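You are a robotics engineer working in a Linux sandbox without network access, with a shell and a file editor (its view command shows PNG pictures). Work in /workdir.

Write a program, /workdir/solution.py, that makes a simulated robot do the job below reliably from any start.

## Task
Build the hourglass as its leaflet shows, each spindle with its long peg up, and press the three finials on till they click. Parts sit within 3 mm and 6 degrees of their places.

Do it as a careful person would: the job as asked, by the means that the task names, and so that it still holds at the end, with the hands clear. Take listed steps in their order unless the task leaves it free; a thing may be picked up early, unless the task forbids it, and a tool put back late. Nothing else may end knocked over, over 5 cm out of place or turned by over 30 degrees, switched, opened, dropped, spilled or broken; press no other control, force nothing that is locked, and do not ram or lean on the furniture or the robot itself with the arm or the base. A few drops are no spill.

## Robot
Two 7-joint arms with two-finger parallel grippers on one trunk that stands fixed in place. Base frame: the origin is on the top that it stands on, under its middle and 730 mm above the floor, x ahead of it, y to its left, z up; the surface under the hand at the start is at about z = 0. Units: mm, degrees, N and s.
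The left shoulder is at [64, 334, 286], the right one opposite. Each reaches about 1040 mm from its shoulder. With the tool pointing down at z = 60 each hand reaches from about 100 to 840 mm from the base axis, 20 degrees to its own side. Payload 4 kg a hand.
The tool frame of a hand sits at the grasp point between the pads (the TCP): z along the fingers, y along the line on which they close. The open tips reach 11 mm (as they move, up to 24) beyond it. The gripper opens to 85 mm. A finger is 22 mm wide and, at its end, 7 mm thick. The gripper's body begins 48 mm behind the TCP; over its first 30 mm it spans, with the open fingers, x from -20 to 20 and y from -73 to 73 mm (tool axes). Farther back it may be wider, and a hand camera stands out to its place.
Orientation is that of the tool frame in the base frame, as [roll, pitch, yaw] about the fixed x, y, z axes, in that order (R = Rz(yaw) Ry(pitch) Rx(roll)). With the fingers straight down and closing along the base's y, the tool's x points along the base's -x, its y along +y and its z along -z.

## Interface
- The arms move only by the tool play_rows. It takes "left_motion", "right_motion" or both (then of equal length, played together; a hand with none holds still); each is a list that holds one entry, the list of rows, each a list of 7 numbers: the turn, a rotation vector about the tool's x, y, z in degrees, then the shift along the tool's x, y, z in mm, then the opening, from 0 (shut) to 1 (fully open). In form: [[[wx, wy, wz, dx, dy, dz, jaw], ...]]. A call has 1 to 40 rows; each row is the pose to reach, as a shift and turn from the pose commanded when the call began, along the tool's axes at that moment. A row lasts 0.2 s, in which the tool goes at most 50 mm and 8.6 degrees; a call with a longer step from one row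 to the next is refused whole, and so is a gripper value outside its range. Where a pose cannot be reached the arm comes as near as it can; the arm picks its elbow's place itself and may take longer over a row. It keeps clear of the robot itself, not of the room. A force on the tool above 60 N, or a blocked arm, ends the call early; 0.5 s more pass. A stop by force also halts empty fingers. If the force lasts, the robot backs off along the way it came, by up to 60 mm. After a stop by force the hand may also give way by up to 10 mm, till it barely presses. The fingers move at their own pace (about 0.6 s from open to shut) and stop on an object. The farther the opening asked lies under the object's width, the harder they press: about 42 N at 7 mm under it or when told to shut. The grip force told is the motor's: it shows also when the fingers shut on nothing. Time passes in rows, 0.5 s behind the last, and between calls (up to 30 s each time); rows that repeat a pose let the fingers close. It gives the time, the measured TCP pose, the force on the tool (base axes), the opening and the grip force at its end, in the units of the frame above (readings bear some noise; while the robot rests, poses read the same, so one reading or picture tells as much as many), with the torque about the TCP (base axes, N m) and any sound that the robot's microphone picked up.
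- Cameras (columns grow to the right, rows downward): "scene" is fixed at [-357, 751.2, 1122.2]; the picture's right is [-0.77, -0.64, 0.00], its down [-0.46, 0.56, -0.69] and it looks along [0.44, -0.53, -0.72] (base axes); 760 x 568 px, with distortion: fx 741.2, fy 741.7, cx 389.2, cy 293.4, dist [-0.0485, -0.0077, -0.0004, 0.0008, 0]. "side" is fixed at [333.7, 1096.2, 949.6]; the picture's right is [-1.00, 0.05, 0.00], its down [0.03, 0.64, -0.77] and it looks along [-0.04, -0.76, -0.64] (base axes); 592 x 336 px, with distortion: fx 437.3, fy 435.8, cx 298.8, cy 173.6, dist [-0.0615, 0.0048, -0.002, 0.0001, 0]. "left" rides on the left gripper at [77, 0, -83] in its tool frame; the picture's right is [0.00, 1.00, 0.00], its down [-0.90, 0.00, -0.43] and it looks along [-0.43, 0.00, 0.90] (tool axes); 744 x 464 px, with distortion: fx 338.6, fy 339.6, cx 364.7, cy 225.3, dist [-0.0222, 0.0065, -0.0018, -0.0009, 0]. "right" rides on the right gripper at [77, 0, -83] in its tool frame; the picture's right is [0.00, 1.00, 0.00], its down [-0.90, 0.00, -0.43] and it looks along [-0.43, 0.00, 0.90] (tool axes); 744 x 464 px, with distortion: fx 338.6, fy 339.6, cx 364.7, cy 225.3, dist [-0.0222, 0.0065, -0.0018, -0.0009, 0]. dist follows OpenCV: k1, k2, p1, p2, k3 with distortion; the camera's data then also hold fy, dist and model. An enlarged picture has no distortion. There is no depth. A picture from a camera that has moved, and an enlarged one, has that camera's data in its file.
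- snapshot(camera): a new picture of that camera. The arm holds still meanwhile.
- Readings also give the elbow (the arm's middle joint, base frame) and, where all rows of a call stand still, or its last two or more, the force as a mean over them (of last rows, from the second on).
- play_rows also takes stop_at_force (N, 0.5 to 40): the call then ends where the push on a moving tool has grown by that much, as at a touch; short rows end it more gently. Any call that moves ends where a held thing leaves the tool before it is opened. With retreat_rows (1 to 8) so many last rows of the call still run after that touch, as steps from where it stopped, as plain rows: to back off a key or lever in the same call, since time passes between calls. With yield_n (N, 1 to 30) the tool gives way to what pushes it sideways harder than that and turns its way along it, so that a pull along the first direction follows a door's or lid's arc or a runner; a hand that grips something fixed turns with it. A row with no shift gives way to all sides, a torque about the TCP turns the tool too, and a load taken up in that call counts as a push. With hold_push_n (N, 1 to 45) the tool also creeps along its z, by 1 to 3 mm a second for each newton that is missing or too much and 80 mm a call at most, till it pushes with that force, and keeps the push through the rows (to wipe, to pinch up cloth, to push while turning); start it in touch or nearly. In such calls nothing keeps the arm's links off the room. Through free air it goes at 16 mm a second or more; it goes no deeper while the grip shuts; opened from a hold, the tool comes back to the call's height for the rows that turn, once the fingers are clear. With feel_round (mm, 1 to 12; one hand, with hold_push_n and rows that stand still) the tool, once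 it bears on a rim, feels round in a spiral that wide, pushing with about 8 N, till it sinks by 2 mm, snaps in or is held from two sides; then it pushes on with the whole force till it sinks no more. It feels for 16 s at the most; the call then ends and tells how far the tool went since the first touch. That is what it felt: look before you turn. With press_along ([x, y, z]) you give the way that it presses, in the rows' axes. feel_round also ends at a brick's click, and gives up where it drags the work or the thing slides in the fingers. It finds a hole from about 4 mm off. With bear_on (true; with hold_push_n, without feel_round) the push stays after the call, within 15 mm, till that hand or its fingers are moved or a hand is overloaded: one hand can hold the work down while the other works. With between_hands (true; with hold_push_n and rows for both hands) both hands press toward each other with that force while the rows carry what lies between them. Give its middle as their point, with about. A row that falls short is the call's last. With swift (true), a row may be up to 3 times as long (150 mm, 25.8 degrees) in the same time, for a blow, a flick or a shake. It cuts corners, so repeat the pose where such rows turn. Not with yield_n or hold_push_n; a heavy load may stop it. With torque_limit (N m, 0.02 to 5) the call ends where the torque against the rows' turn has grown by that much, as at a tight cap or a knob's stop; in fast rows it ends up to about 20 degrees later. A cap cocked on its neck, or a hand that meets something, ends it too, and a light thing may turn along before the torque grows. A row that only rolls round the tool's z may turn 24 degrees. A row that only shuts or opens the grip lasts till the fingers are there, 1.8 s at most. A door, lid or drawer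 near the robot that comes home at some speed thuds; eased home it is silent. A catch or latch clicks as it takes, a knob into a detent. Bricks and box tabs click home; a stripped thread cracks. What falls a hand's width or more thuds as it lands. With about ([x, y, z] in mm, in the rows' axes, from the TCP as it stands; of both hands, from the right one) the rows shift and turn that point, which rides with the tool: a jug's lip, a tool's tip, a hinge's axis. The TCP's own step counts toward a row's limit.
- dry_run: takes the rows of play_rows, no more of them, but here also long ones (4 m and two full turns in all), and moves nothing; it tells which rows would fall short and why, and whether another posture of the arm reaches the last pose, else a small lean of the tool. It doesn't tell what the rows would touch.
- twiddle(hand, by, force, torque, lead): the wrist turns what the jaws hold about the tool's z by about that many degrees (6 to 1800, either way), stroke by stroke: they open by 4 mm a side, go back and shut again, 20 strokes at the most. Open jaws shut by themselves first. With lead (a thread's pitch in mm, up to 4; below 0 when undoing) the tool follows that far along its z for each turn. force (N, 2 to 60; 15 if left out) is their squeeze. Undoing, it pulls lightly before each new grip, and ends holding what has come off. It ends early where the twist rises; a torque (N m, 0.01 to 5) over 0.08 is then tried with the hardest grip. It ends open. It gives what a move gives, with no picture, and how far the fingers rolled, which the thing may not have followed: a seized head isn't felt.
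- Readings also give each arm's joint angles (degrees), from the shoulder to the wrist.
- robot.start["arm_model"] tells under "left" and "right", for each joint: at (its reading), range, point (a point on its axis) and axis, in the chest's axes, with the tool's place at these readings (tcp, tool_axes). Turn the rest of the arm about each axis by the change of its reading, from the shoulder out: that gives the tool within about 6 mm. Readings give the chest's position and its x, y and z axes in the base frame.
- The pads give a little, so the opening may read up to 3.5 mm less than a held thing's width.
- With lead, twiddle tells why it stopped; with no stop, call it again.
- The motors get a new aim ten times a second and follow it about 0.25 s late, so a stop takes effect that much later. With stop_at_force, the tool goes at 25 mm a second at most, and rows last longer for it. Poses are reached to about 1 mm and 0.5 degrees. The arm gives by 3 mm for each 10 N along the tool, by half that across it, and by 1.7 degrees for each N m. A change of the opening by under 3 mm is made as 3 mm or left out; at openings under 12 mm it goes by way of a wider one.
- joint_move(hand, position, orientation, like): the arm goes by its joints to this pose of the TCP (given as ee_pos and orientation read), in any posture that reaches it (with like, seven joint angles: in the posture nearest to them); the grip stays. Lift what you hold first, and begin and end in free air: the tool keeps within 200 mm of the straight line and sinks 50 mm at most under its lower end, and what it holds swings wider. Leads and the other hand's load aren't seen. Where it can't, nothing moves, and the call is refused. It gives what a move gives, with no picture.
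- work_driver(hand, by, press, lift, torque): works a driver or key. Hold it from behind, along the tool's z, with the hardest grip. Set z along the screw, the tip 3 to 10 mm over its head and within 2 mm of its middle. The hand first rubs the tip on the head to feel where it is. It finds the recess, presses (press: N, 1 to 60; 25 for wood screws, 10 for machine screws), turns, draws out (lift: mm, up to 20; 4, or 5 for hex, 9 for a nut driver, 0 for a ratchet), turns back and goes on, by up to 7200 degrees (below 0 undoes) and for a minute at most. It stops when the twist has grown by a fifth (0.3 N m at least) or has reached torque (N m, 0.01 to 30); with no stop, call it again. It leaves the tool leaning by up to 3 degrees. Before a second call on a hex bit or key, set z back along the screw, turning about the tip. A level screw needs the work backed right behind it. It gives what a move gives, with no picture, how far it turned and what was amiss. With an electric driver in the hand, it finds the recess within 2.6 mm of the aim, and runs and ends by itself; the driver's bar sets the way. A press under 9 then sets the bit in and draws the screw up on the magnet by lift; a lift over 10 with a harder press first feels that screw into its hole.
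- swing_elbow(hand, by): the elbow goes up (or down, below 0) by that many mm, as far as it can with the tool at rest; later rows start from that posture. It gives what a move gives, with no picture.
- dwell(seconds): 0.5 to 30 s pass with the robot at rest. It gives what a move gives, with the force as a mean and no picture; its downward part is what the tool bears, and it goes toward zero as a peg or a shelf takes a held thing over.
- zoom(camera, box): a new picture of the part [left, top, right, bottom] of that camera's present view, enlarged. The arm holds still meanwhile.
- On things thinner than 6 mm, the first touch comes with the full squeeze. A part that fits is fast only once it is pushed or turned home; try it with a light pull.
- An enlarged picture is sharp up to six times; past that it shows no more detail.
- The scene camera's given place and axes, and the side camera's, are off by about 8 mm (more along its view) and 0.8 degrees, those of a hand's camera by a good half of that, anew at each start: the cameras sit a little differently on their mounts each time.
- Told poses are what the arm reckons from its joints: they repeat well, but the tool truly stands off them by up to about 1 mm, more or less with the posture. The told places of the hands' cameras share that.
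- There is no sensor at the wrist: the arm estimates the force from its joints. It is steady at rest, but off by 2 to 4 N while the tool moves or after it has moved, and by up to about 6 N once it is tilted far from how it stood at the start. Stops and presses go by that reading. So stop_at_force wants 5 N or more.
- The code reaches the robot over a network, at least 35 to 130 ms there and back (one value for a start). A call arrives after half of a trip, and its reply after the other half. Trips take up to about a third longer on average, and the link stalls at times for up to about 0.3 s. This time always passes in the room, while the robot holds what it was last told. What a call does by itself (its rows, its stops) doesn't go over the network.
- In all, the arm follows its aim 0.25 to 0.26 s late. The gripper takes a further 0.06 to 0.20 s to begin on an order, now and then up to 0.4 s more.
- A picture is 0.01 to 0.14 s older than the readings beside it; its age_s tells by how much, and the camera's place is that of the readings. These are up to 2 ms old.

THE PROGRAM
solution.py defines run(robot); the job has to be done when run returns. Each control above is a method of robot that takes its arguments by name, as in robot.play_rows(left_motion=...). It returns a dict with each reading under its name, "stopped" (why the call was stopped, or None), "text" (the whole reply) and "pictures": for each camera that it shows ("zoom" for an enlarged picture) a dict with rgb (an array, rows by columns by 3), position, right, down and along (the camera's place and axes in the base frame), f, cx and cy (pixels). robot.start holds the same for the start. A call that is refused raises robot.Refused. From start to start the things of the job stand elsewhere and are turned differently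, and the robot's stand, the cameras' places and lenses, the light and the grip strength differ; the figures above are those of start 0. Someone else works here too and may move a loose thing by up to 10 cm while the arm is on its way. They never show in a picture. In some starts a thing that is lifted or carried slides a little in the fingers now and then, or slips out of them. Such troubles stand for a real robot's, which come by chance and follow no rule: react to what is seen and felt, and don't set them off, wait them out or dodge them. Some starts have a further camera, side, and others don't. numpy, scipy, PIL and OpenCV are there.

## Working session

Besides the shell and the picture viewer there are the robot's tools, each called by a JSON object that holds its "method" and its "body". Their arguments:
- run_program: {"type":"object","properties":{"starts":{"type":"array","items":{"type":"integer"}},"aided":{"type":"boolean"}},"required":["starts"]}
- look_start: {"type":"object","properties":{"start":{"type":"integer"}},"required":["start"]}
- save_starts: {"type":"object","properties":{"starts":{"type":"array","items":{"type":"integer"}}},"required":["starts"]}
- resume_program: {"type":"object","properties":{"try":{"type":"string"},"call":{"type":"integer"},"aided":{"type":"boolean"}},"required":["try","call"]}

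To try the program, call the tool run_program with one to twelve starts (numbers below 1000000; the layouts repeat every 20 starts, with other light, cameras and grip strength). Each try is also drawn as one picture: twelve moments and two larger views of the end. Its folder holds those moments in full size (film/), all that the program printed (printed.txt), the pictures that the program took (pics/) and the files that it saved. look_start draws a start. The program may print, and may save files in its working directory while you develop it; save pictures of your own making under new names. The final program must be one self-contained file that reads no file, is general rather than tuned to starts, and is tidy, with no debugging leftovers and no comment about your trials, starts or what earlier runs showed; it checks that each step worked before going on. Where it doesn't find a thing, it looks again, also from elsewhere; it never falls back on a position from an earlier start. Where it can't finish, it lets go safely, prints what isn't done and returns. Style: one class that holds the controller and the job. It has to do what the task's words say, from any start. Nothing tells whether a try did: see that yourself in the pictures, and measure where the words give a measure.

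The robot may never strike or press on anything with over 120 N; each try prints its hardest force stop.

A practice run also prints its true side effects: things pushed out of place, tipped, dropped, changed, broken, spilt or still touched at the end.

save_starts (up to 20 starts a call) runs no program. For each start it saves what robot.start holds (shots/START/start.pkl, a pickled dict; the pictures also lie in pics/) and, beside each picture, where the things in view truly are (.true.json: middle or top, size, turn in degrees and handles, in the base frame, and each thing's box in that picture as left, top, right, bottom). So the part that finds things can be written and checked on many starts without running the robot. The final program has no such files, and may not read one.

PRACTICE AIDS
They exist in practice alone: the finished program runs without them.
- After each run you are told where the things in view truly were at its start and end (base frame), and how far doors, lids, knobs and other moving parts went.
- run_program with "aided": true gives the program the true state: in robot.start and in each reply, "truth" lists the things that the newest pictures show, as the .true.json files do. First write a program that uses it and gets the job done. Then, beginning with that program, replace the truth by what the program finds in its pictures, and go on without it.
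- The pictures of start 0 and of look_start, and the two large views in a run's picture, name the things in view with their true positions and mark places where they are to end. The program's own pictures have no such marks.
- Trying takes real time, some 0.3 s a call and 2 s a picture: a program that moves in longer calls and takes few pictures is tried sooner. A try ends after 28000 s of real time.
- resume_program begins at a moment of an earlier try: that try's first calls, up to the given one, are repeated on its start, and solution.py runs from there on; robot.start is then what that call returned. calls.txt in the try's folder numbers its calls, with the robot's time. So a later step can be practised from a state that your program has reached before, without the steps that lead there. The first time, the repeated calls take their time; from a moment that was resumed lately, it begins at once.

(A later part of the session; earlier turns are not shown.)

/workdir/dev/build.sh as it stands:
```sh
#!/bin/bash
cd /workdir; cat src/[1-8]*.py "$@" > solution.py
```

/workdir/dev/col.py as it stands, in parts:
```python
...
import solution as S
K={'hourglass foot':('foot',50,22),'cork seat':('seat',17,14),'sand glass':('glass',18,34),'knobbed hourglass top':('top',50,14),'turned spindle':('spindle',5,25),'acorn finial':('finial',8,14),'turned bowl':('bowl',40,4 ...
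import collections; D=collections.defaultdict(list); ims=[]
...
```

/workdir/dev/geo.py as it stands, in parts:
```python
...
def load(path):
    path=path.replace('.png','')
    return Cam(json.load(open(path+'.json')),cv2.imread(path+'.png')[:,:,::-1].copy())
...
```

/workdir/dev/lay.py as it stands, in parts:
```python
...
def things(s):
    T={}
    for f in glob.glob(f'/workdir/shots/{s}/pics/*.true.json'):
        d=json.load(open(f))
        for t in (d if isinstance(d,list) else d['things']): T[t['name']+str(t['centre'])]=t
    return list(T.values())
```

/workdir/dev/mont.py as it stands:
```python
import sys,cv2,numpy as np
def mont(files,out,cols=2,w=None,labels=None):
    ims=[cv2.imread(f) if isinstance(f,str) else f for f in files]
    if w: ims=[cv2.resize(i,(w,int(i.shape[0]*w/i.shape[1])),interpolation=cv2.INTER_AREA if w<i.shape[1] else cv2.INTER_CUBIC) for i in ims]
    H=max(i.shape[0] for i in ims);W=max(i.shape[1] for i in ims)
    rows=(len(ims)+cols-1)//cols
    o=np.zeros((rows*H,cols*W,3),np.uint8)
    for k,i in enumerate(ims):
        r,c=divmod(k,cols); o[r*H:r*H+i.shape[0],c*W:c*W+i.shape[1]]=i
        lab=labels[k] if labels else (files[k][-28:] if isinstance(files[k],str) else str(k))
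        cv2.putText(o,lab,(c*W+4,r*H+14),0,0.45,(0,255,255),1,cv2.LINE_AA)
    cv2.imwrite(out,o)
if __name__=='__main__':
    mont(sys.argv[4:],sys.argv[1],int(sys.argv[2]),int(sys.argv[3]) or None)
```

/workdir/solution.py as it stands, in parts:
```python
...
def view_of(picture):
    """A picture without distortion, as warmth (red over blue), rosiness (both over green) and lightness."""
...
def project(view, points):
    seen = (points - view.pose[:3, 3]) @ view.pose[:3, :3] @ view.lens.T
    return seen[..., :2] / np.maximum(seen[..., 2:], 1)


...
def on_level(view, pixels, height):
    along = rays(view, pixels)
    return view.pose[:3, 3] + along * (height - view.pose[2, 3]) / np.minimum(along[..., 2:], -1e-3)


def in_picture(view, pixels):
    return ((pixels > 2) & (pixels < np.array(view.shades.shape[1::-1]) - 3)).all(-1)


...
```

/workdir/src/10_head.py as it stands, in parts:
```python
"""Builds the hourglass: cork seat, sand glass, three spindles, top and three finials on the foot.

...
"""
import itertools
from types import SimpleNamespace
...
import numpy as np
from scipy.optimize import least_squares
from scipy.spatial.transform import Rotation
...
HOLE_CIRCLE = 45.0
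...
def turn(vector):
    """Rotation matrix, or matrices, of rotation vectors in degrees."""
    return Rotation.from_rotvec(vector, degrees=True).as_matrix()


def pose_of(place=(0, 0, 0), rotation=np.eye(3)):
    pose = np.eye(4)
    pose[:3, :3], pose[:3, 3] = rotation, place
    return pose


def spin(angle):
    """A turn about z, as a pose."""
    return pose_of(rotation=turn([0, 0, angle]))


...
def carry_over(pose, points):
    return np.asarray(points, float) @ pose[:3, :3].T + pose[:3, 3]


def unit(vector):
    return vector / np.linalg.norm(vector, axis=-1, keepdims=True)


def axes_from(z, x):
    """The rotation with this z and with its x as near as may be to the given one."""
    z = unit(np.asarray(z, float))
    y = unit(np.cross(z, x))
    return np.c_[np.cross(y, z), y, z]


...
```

View /workdir/v/a.png

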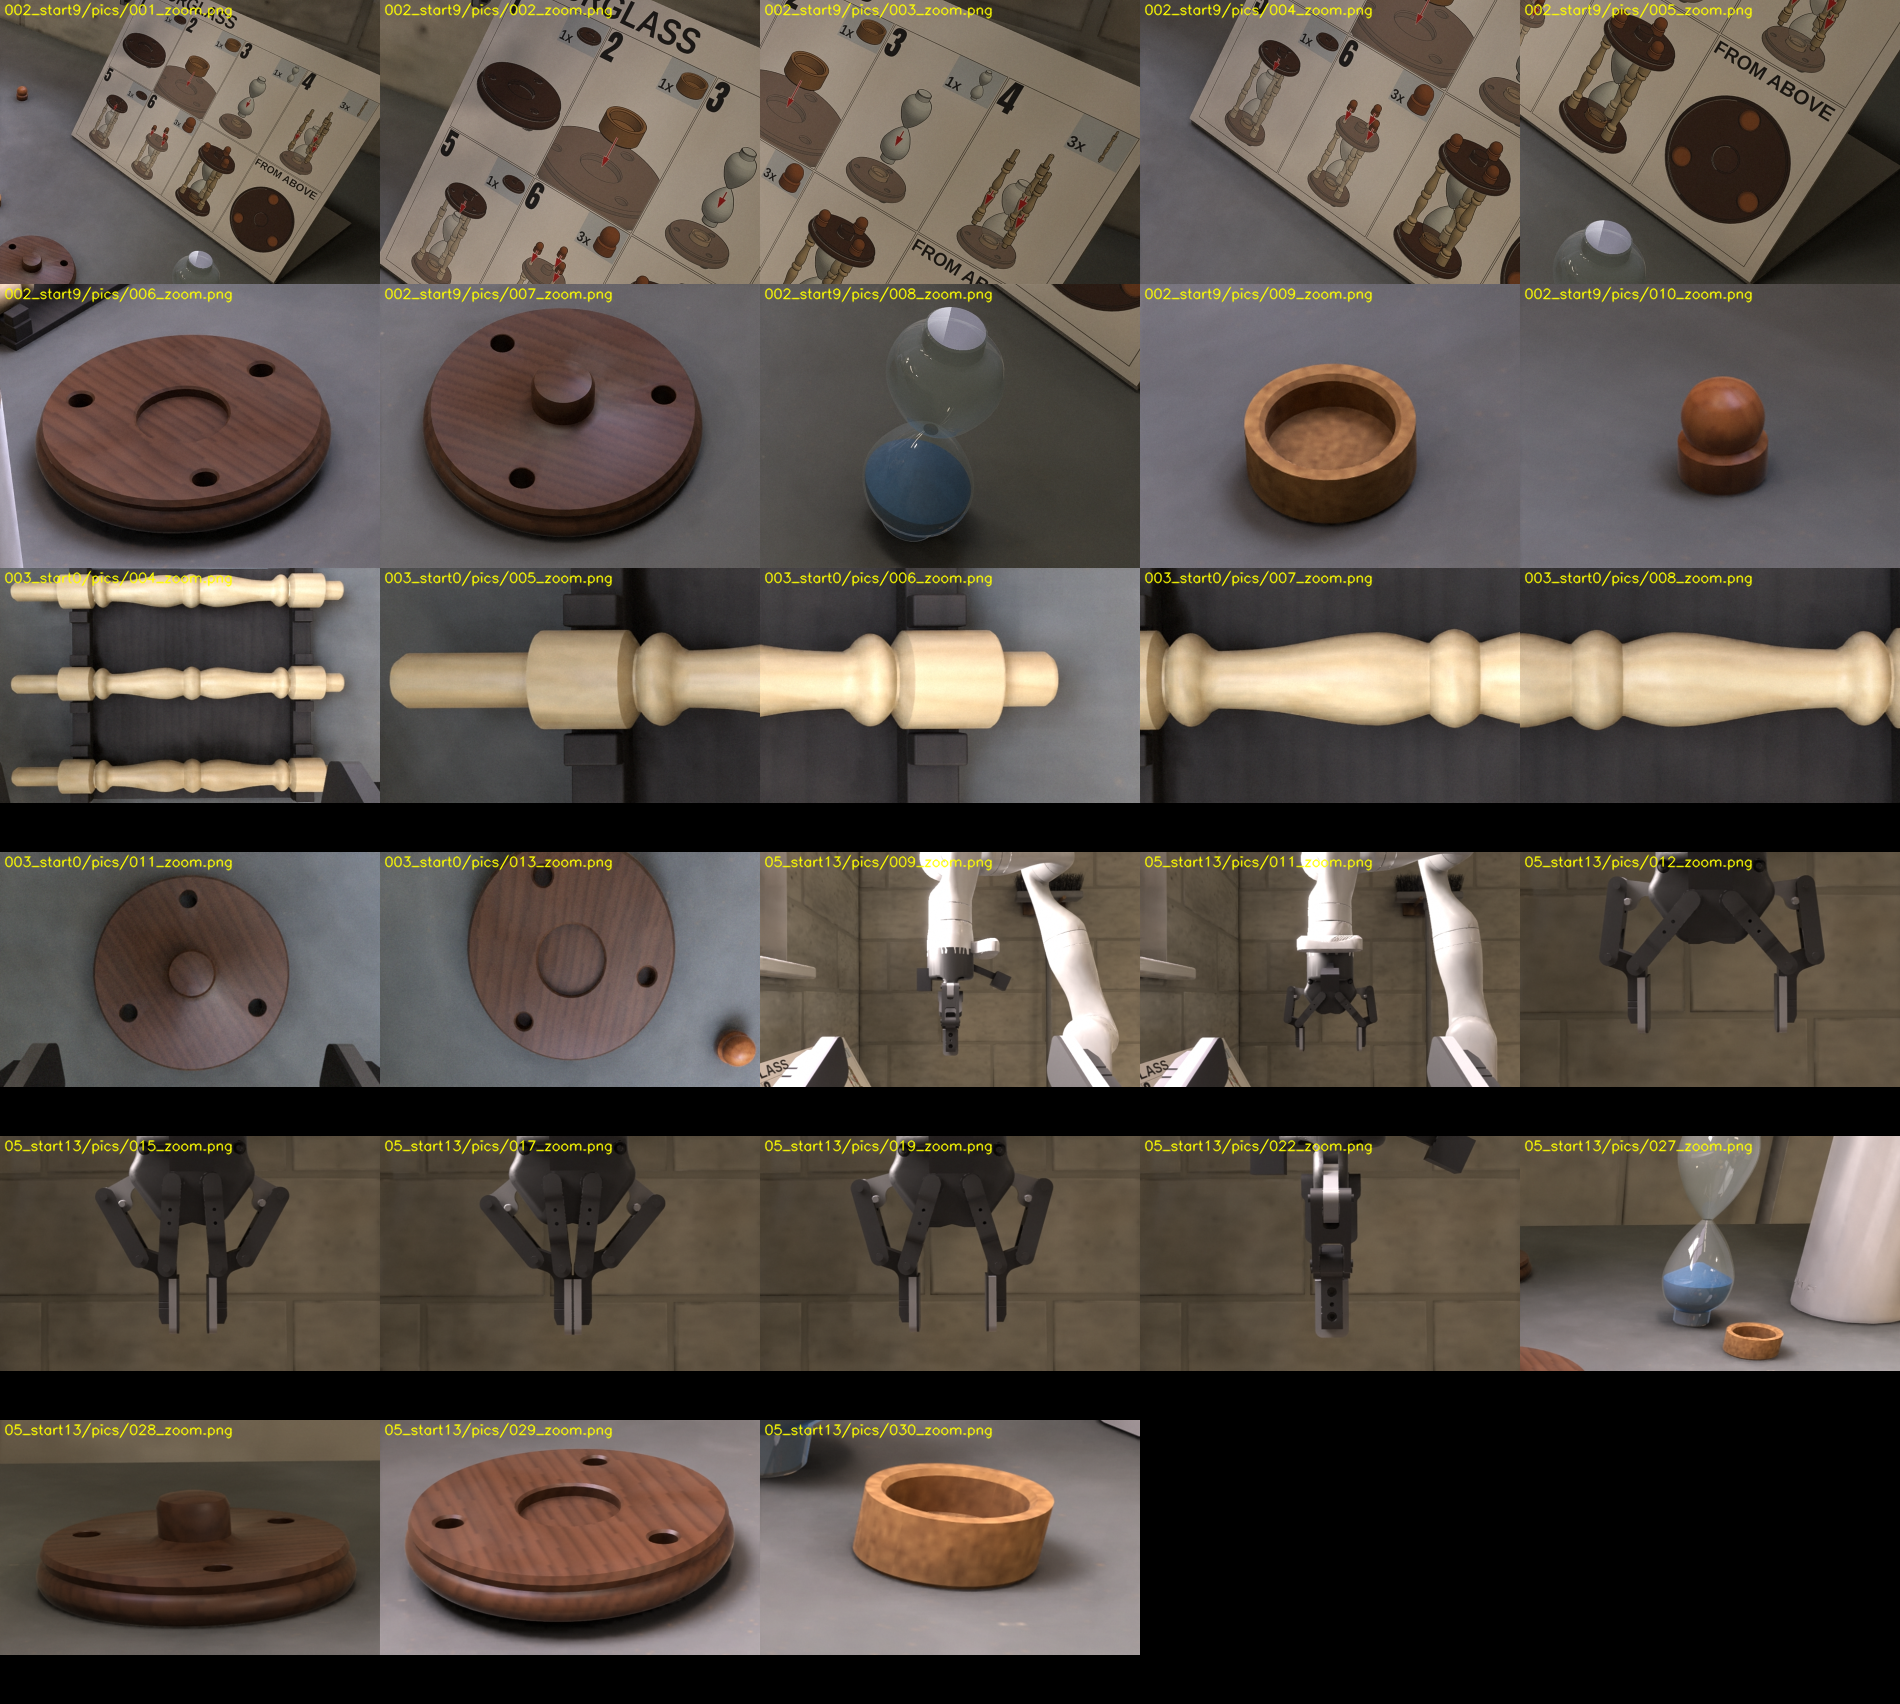

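```bash
cd /workdir; cat > src/15_shapes.py <<'E'


# -------------------------------------------------------------------------------------------- shapes

def mirrored(half, about):
    return [(radius, 2 * about - height) for radius, height in reversed(half)] + half


TURNING = [(9, 0.7), (8.2, 2.8), (6.5, 4.5), (6.6, 5.2), (7.8, 9), (8.5, 14), (8.2, 19), (6.6, 28), (5.5, 35), (5.2, 42),
           (5.5, 44), (7.3, 45.5), (8.5, 48), (8.3, 50), (7, 52.3), (6, 53), (9, 55), (9, 71), (5, 71)]
BULB = [(2, 72.5), (10, 82), (19, 94), (24.5, 104), (26.5, 112), (25.5, 120), (21.5, 128), (14, 134), (14, 143), (13, 144), (0, 144)]
PROFILES = {  # radius and height, from the middle of the underside round to the middle of the upper side
    'foot': [(0, 0), (56, 0), (58.5, 2.5), (60.3, 6), (61, 10), (60, 14), (58, 17), (59, 18), (59, 20.5), (57.5, 22),
             (20, 22), (19, 21), (19, 17), (0, 17)],
    'top': [(0, 0), (58, 0), (60.2, 2), (61, 5), (60.2, 8), (58, 10.5), (59, 11), (59, 12.7), (57.5, 14), (13.7, 14),
            (13.7, 26), (13, 29.5), (11.5, 32), (0, 32)],
    'seat': [(0, 0), (17.5, 0), (18.5, 1), (18.5, 14), (15.5, 14), (14.4, 12.5), (14.4, 5), (0, 5)],
    'glass': mirrored(BULB, 72),
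    'sand': [(0, 10), (12, 10), (19.5, 16), (24, 24), (25.5, 32), (0, 44)],
    'spindle': [(0, -82), (3.5, -82), (5, -80.5), *mirrored(TURNING, 0), (5, 93.5), (3.5, 95), (0, 95)],
    'finial': [(0, 0), (9.5, 0), (10.5, 1), (10.5, 8.5), (8, 10), (9, 13), (9.2, 16), (8.3, 19.7), (6.3, 22.7), (3.3, 24.5),
               (0, 25)],
    'blind hole': [(7, 22), (6, 22), (5.15, 21)],
    'through hole': [(7, 14), (5.5, 14), (5.5, 13)],
}
HOLES = [spin(angle) @ pose_of([HOLE_CIRCLE, 0, 0]) for angle in (0, 120, 240)]
DETAILS = {'foot': [('blind hole', hole) for hole in HOLES], 'top': [('through hole', hole) for hole in HOLES],
           'glass': [('sand', np.eye(4))]}


@functools.cache
def surface_of(shape):
    """Samples of a profile's sides, samples of its rims, and a map of what lies inside it."""
    profile = np.array(PROFILES[shape], float)
    steps = np.diff(profile, axis=0)
    normals, spacing = unit(steps[:, ::-1] * [1, -1]), 0.8 + profile[:, 0].max() / 35
    sides = [(*start + step * share, *normal) for start, step, normal in zip(profile, steps, normals) if normal[0]
             for share in np.linspace(0, 1, 2 * int(np.ceil(np.linalg.norm(step) / spacing)) + 1)[1::2]]
    rims = [(*corner, angle, *before, *after) for corner, before, after in zip(profile[1:], normals, normals[1:])
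            for angle in np.linspace(0, 2 * np.pi, int(2 * np.pi * corner[0] / spacing), endpoint=False)]
    inside = cv2.fillPoly(np.zeros((1000, 260), np.uint8), [np.round((profile + [0, 100]) * 4).astype(np.int32)], 1)
    return np.array(sides).T, np.array(rims).T, inside > 0


def within(shape, pose, points):
    x, y, z = np.moveaxis((points - pose[:3, 3]) @ pose[:3, :3], -1, 0)
    return surface_of(shape)[2][np.clip(4 * z + 400.5, 0, 999).astype(int), np.minimum(4 * np.hypot(x, y) + 0.5, 259).astype(int)]


def edges_of(shape, pose, eye):
    """Points on the outlines and creases that a shape turns to an eye, and the way across each."""
    sides, rims, _ = surface_of(shape)
    eye = (eye - pose[:3, 3]) @ pose[:3, :3]
    bearing, reach = np.arctan2(eye[1], eye[0]), np.hypot(eye[0], eye[1]) + 1e-6

    def ring(radius, height, angle):
        return np.c_[radius * np.cos(angle), radius * np.sin(angle), height]

    radius, height, out, up = sides
    cosine = (radius - up / out * (eye[2] - height)) / reach
    radius, height, out, up, cosine = np.tile(np.vstack([sides, cosine])[:, np.abs(cosine) < 1], 2)
    angle = bearing + np.arccos(cosine) * np.repeat([1, -1], len(cosine) // 2)
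    points, across = ring(radius, height, angle), ring(out, up, angle)
    radius, height, angle, *normals = rims
    first, second = (out * (reach * np.cos(angle - bearing) - radius) + up * (eye[2] - height) > 0
                     for out, up in (normals[:2], normals[2:]))
    sharp = normals[0] * normals[2] + normals[1] * normals[3] < 0.77
    corners, outward = ring(radius, height, angle), ring(normals[0] + normals[2], normals[1] + normals[3], angle)
    square = unit(np.cross(ring(1, 0 * angle, angle + np.pi / 2), eye - corners))
    square *= np.sign((square * outward).sum(1, keepdims=True) + 1e-9)
    shown = (first != second) | (first & sharp)
    points, across, outward = np.r_[points, corners[shown]], np.r_[across, square[shown]], np.r_[across, unit(outward[shown])]
    return carry_over(pose, points), across @ pose[:3, :3].T, outward @ pose[:3, :3].T
E
cat > src/22_fit.py <<'E'


def visible_edges(view, bodies, screens):
    """The edges of bodies (kind, pose) that neither they nor the screens hide."""
    eye = view.pose[:3, 3]
    shapes = [(shape, pose @ place) for kind, pose in bodies for shape, place in [(kind, np.eye(4))] + DETAILS.get(kind, [])]
    points, across, outward = (np.concatenate(column) for column in zip(*(edges_of(*shape, eye) for shape in shapes)))
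    ways = (points + 0.4 * outward)[:, None] + unit(eye - points)[:, None] * (0.08 * np.arange(3, 50)[:, None] ** 2)
    shown = in_picture(view, project(view, points))
    for kind, pose in bodies + screens:
        if kind != 'glass':
            shown[shown] = ~within(kind, pose, ways[shown]).any(1)
    columns, rows = project(view, points[shown]).astype(int).T
    shown[shown] = ~view.blind[rows, columns]
    return points[shown], across[shown]


def nearest_steps(view, points, across, reach):
    """How far across each edge the picture shows a step in shade, and how well that step suits."""
    pixel = np.linalg.norm(points - view.pose[:3, 3], axis=1).mean() / view.lens[0, 0]
    blur = max(pixel, reach / 3, 0.2)
    reach = max(reach, pixel)
    offsets = np.arange(-(count := int(5 * reach / blur) + 6), count + 1) * blur / 2
    along = np.cross(across, unit(points - view.pose[:3, 3]))
    lines = points[:, None] + across[:, None] * offsets[:, None]
    shades = cv2.GaussianBlur(view.shades, (0, 0), 0.5 * blur / pixel)
    samples = sum(cv2.remap(shades, project(view, lines + side * along[:, None]).astype(np.float32), None,
                            cv2.INTER_LINEAR, borderMode=cv2.BORDER_REPLICATE) for side in (-0.5, 0, 0.5)) / 3
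    slope = np.linalg.norm(gaussian_filter1d(samples, 1.5, axis=1, order=1) * [6, 6, 4], axis=2)
    before, here, after = slope[:, :-2], slope[:, 1:-1], slope[:, 2:]
    places = offsets[1:-1] + blur / 4 * np.clip((before - after) / (before + after - 2 * here - 1e-9), -1, 1)
    faint = 0.04 + 2 * np.quantile(slope, 0.3)
    suits = (here >= before) * (here > after) * here ** 2 / (here ** 2 + faint ** 2) * np.exp(-(places / reach) ** 2 / 2)
    best = (suits * here ** 0.5).argmax(1)[:, None]
    return np.take_along_axis(places, best, 1)[:, 0], np.take_along_axis(suits, best, 1)[:, 0]


def nudge(frame, twist):
    """The move of a shift and a turn that are given in a frame."""
    return frame @ pose_of(twist[:3], turn(twist[3:])) @ np.linalg.inv(frame)


def fit_edges(views, bodies, frame, slack, screens=(), reach=3.0, camera_slack=(1e-6,) * 6):
    """Moves bodies as one till their edges lie on those of the views.

    slack: how far they may shift along, and turn about, the axes of the frame; camera_slack: the same for the camera
    on its mount. Returns their move, the camera's move, and the share of the edges that was found.
    """
    twist, spread, share = np.zeros(12), np.r_[slack, camera_slack], 0.0
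    for reach in np.r_[np.geomspace(reach, 0.5, 5), 0.5, 0.5]:
        move, mount, effects, misses, weights = nudge(frame, twist[:6]), nudge(np.eye(4), twist[6:]), [], [], []
        for view in views:
            view = SimpleNamespace(**vars(view) | {'pose': view.pose @ mount})
            points, across = visible_edges(view, [(kind, move @ pose) for kind, pose in bodies], list(screens))
            if len(points) < 15:
                return np.eye(4), np.eye(4), 0.0
            effects.append(np.hstack([sign * np.radians(180 / np.pi if part is across else 1) * part @ axes[:3, :3]
                                      for sign, axes in ((1, frame), (-1, view.pose))
                                      for part in (across, np.cross(points - axes[:3, 3], across))]))
            for column, values in zip((misses, weights), nearest_steps(view, points, across, reach)):
                column.append(values)
        effects, misses, weights = np.concatenate(effects) * spread, np.concatenate(misses), np.concatenate(weights)
        weighted, share = effects.T * weights / reach ** 2, weights.mean()
        twist += spread * np.linalg.solve(weighted @ effects + np.eye(12), weighted @ misses - twist / spread)
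    return nudge(frame, twist[:6]), nudge(np.eye(4), twist[6:]), share
E
sed -i 's/^import itertools/import functools\nimport itertools/; s/^from scipy.optimize import least_squares/from scipy.ndimage import gaussian_filter1d\nfrom scipy.spatial import cKDTree/' src/10_head.py
dev/build.sh
cat > dev/vis.py <<'E'
import sys; sys.path[:0]=['.','dev']
import pickle,time,json,cv2,numpy as np
from mont import mont; from lay import things
import solution as S
from types import SimpleNamespace
np.set_printoptions(precision=2,suppress=True,linewidth=170)
def loadv(path):
    path=path.replace('.png',''); d=json.load(open(path+'.json')); d['rgb']=cv2.imread(path+'.png')[:,:,::-1]
    v=S.view_of(d); v.blind=np.zeros(v.shades.shape[:2],bool); return v
def bgr(v):
    L=v.shades@np.linalg.inv(np.array([[1,1,1/3],[0,-2,1/3],[-1,1,1/3]])); im=np.exp(L)-6
    return np.ascontiguousarray(np.clip(im*(200/np.quantile(im,.98)),0,255)[:,:,::-1]).astype(np.uint8)
def draw(v,bodies,screens=(),im=None,col=None,k=1,reach=.5):
    im=cv2.resize(bgr(v),None,fx=k,fy=k,interpolation=cv2.INTER_CUBIC) if im is None else im
    p,a=S.visible_edges(v,bodies,list(screens))
    if len(p)<2: return im
    t,w=S.nearest_steps(v,p,a,reach)
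    for q,ww in zip(S.project(v,p),w): cv2.circle(im,tuple((((q+.5)*k-.5)*8).astype(int)),8,col or ((0,255,0) if ww>.4 else (0,0,255)),-1,cv2.LINE_AA,3)
    return im
def crop(v,im,bodies,k=1,pad=15):
    p=np.concatenate([S.project(v,S.edges_of(kd,ps,v.pose[:3,3])[0]) for kd,ps in bodies])*k
    lo=np.maximum(p.min(0)-pad,0).astype(int); hi=(p.max(0)+pad).astype(int); return im[lo[1]:hi[1],lo[0]:hi[0]]
def fitbox(im,w,h):
    f=min(w/im.shape[1],h/im.shape[0]); return cv2.resize(im,None,fx=f,fy=f,interpolation=cv2.INTER_AREA if f<1 else cv2.INTER_CUBIC)
KIND={'hourglass foot':'foot','cork seat':'seat','sand glass':'glass','knobbed hourglass top':'top','turned spindle':'spindle','acorn finial':'finial'}
def true_pose(t):
    k=KIND[t['name']]; c=np.array(t['centre'],float)
    if k=='spindle':
        ax=S.turn([0,0,t['yaw']])@[0,1,0]; return S.pose_of(c-6.5*ax,S.axes_from(ax,S.UP))
    return S.pose_of(c*[1,1,0])@S.spin(t['yaw']+90)
def true_parts(s): return [(KIND[t['name']],true_pose(t)) for t in things(s) if t['name'] in KIND]
E
cat > dev/pf1.py <<'E'
from vis import *
CASES=[(9,'runs/002_start9/pics/006_zoom','foot'),(13,'runs/005_start13/pics/029_zoom','foot'),(9,'runs/002_start9/pics/007_zoom','top'),(13,'runs/005_start13/pics/028_zoom','top'),
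(13,'runs/005_start13/pics/027_zoom','glass'),(9,'runs/002_start9/pics/008_zoom','glass'),(13,'runs/005_start13/pics/030_zoom','seat'),(9,'runs/002_start9/pics/010_zoom','finial'),(0,'runs/003_start0/pics/005_zoom','spindle'),(0,'runs/003_start0/pics/007_zoom','spindle')]
def prep():
    out=[]
    for s,f,k in CASES:
        v=loadv(f); c=[(np.linalg.norm(S.project(v,p[:3,3])-[372,231]),p) for kk,p in true_parts(s) if kk==k]; p=min(c,key=lambda x:x[0])[1]
        if s==9:
            w=cv2.GaussianBlur(v.shades[...,0],(0,0),2); w=w-np.median(w); m=(w<-.2) if k=='glass' else w>.25
            n,lab,st,ce=cv2.connectedComponentsWithStats(m.astype(np.uint8)); j=1+st[1:,4].argmax(); z={'glass':28,'finial':12}.get(k,10)
            p=S.pose_of(S.on_level(v,ce[j],z)*[1,1,0],p[:3,:3])
        for r in(5,2):
            m,_,sh=S.fit_edges([v],[(k,p)],p,[5,5,5,.6,.6,3],reach=r); p=m@p
        out.append((v,k,p,sh))
    return out
if __name__=='__main__':
    R=prep(); print([round(r[3],2) for r in R])
    mont([fitbox(crop(v,draw(v,[(k,p)],k=2),[(k,p)],2),630,420) for v,k,p,sh in R],'v/a.png',3)
E
time python dev/pf1.py
```

```text
[np.float64(0.65), np.float64(0.72), np.float64(0.63), np.float64(0.61), np.float64(0.58), np.float64(0.54), np.float64(0.89), np.float64(0.81), np.float64(0.78), np.float64(0.82)]
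real	0m6.368s
user	0m6.237s
sys	0m0.435s
```

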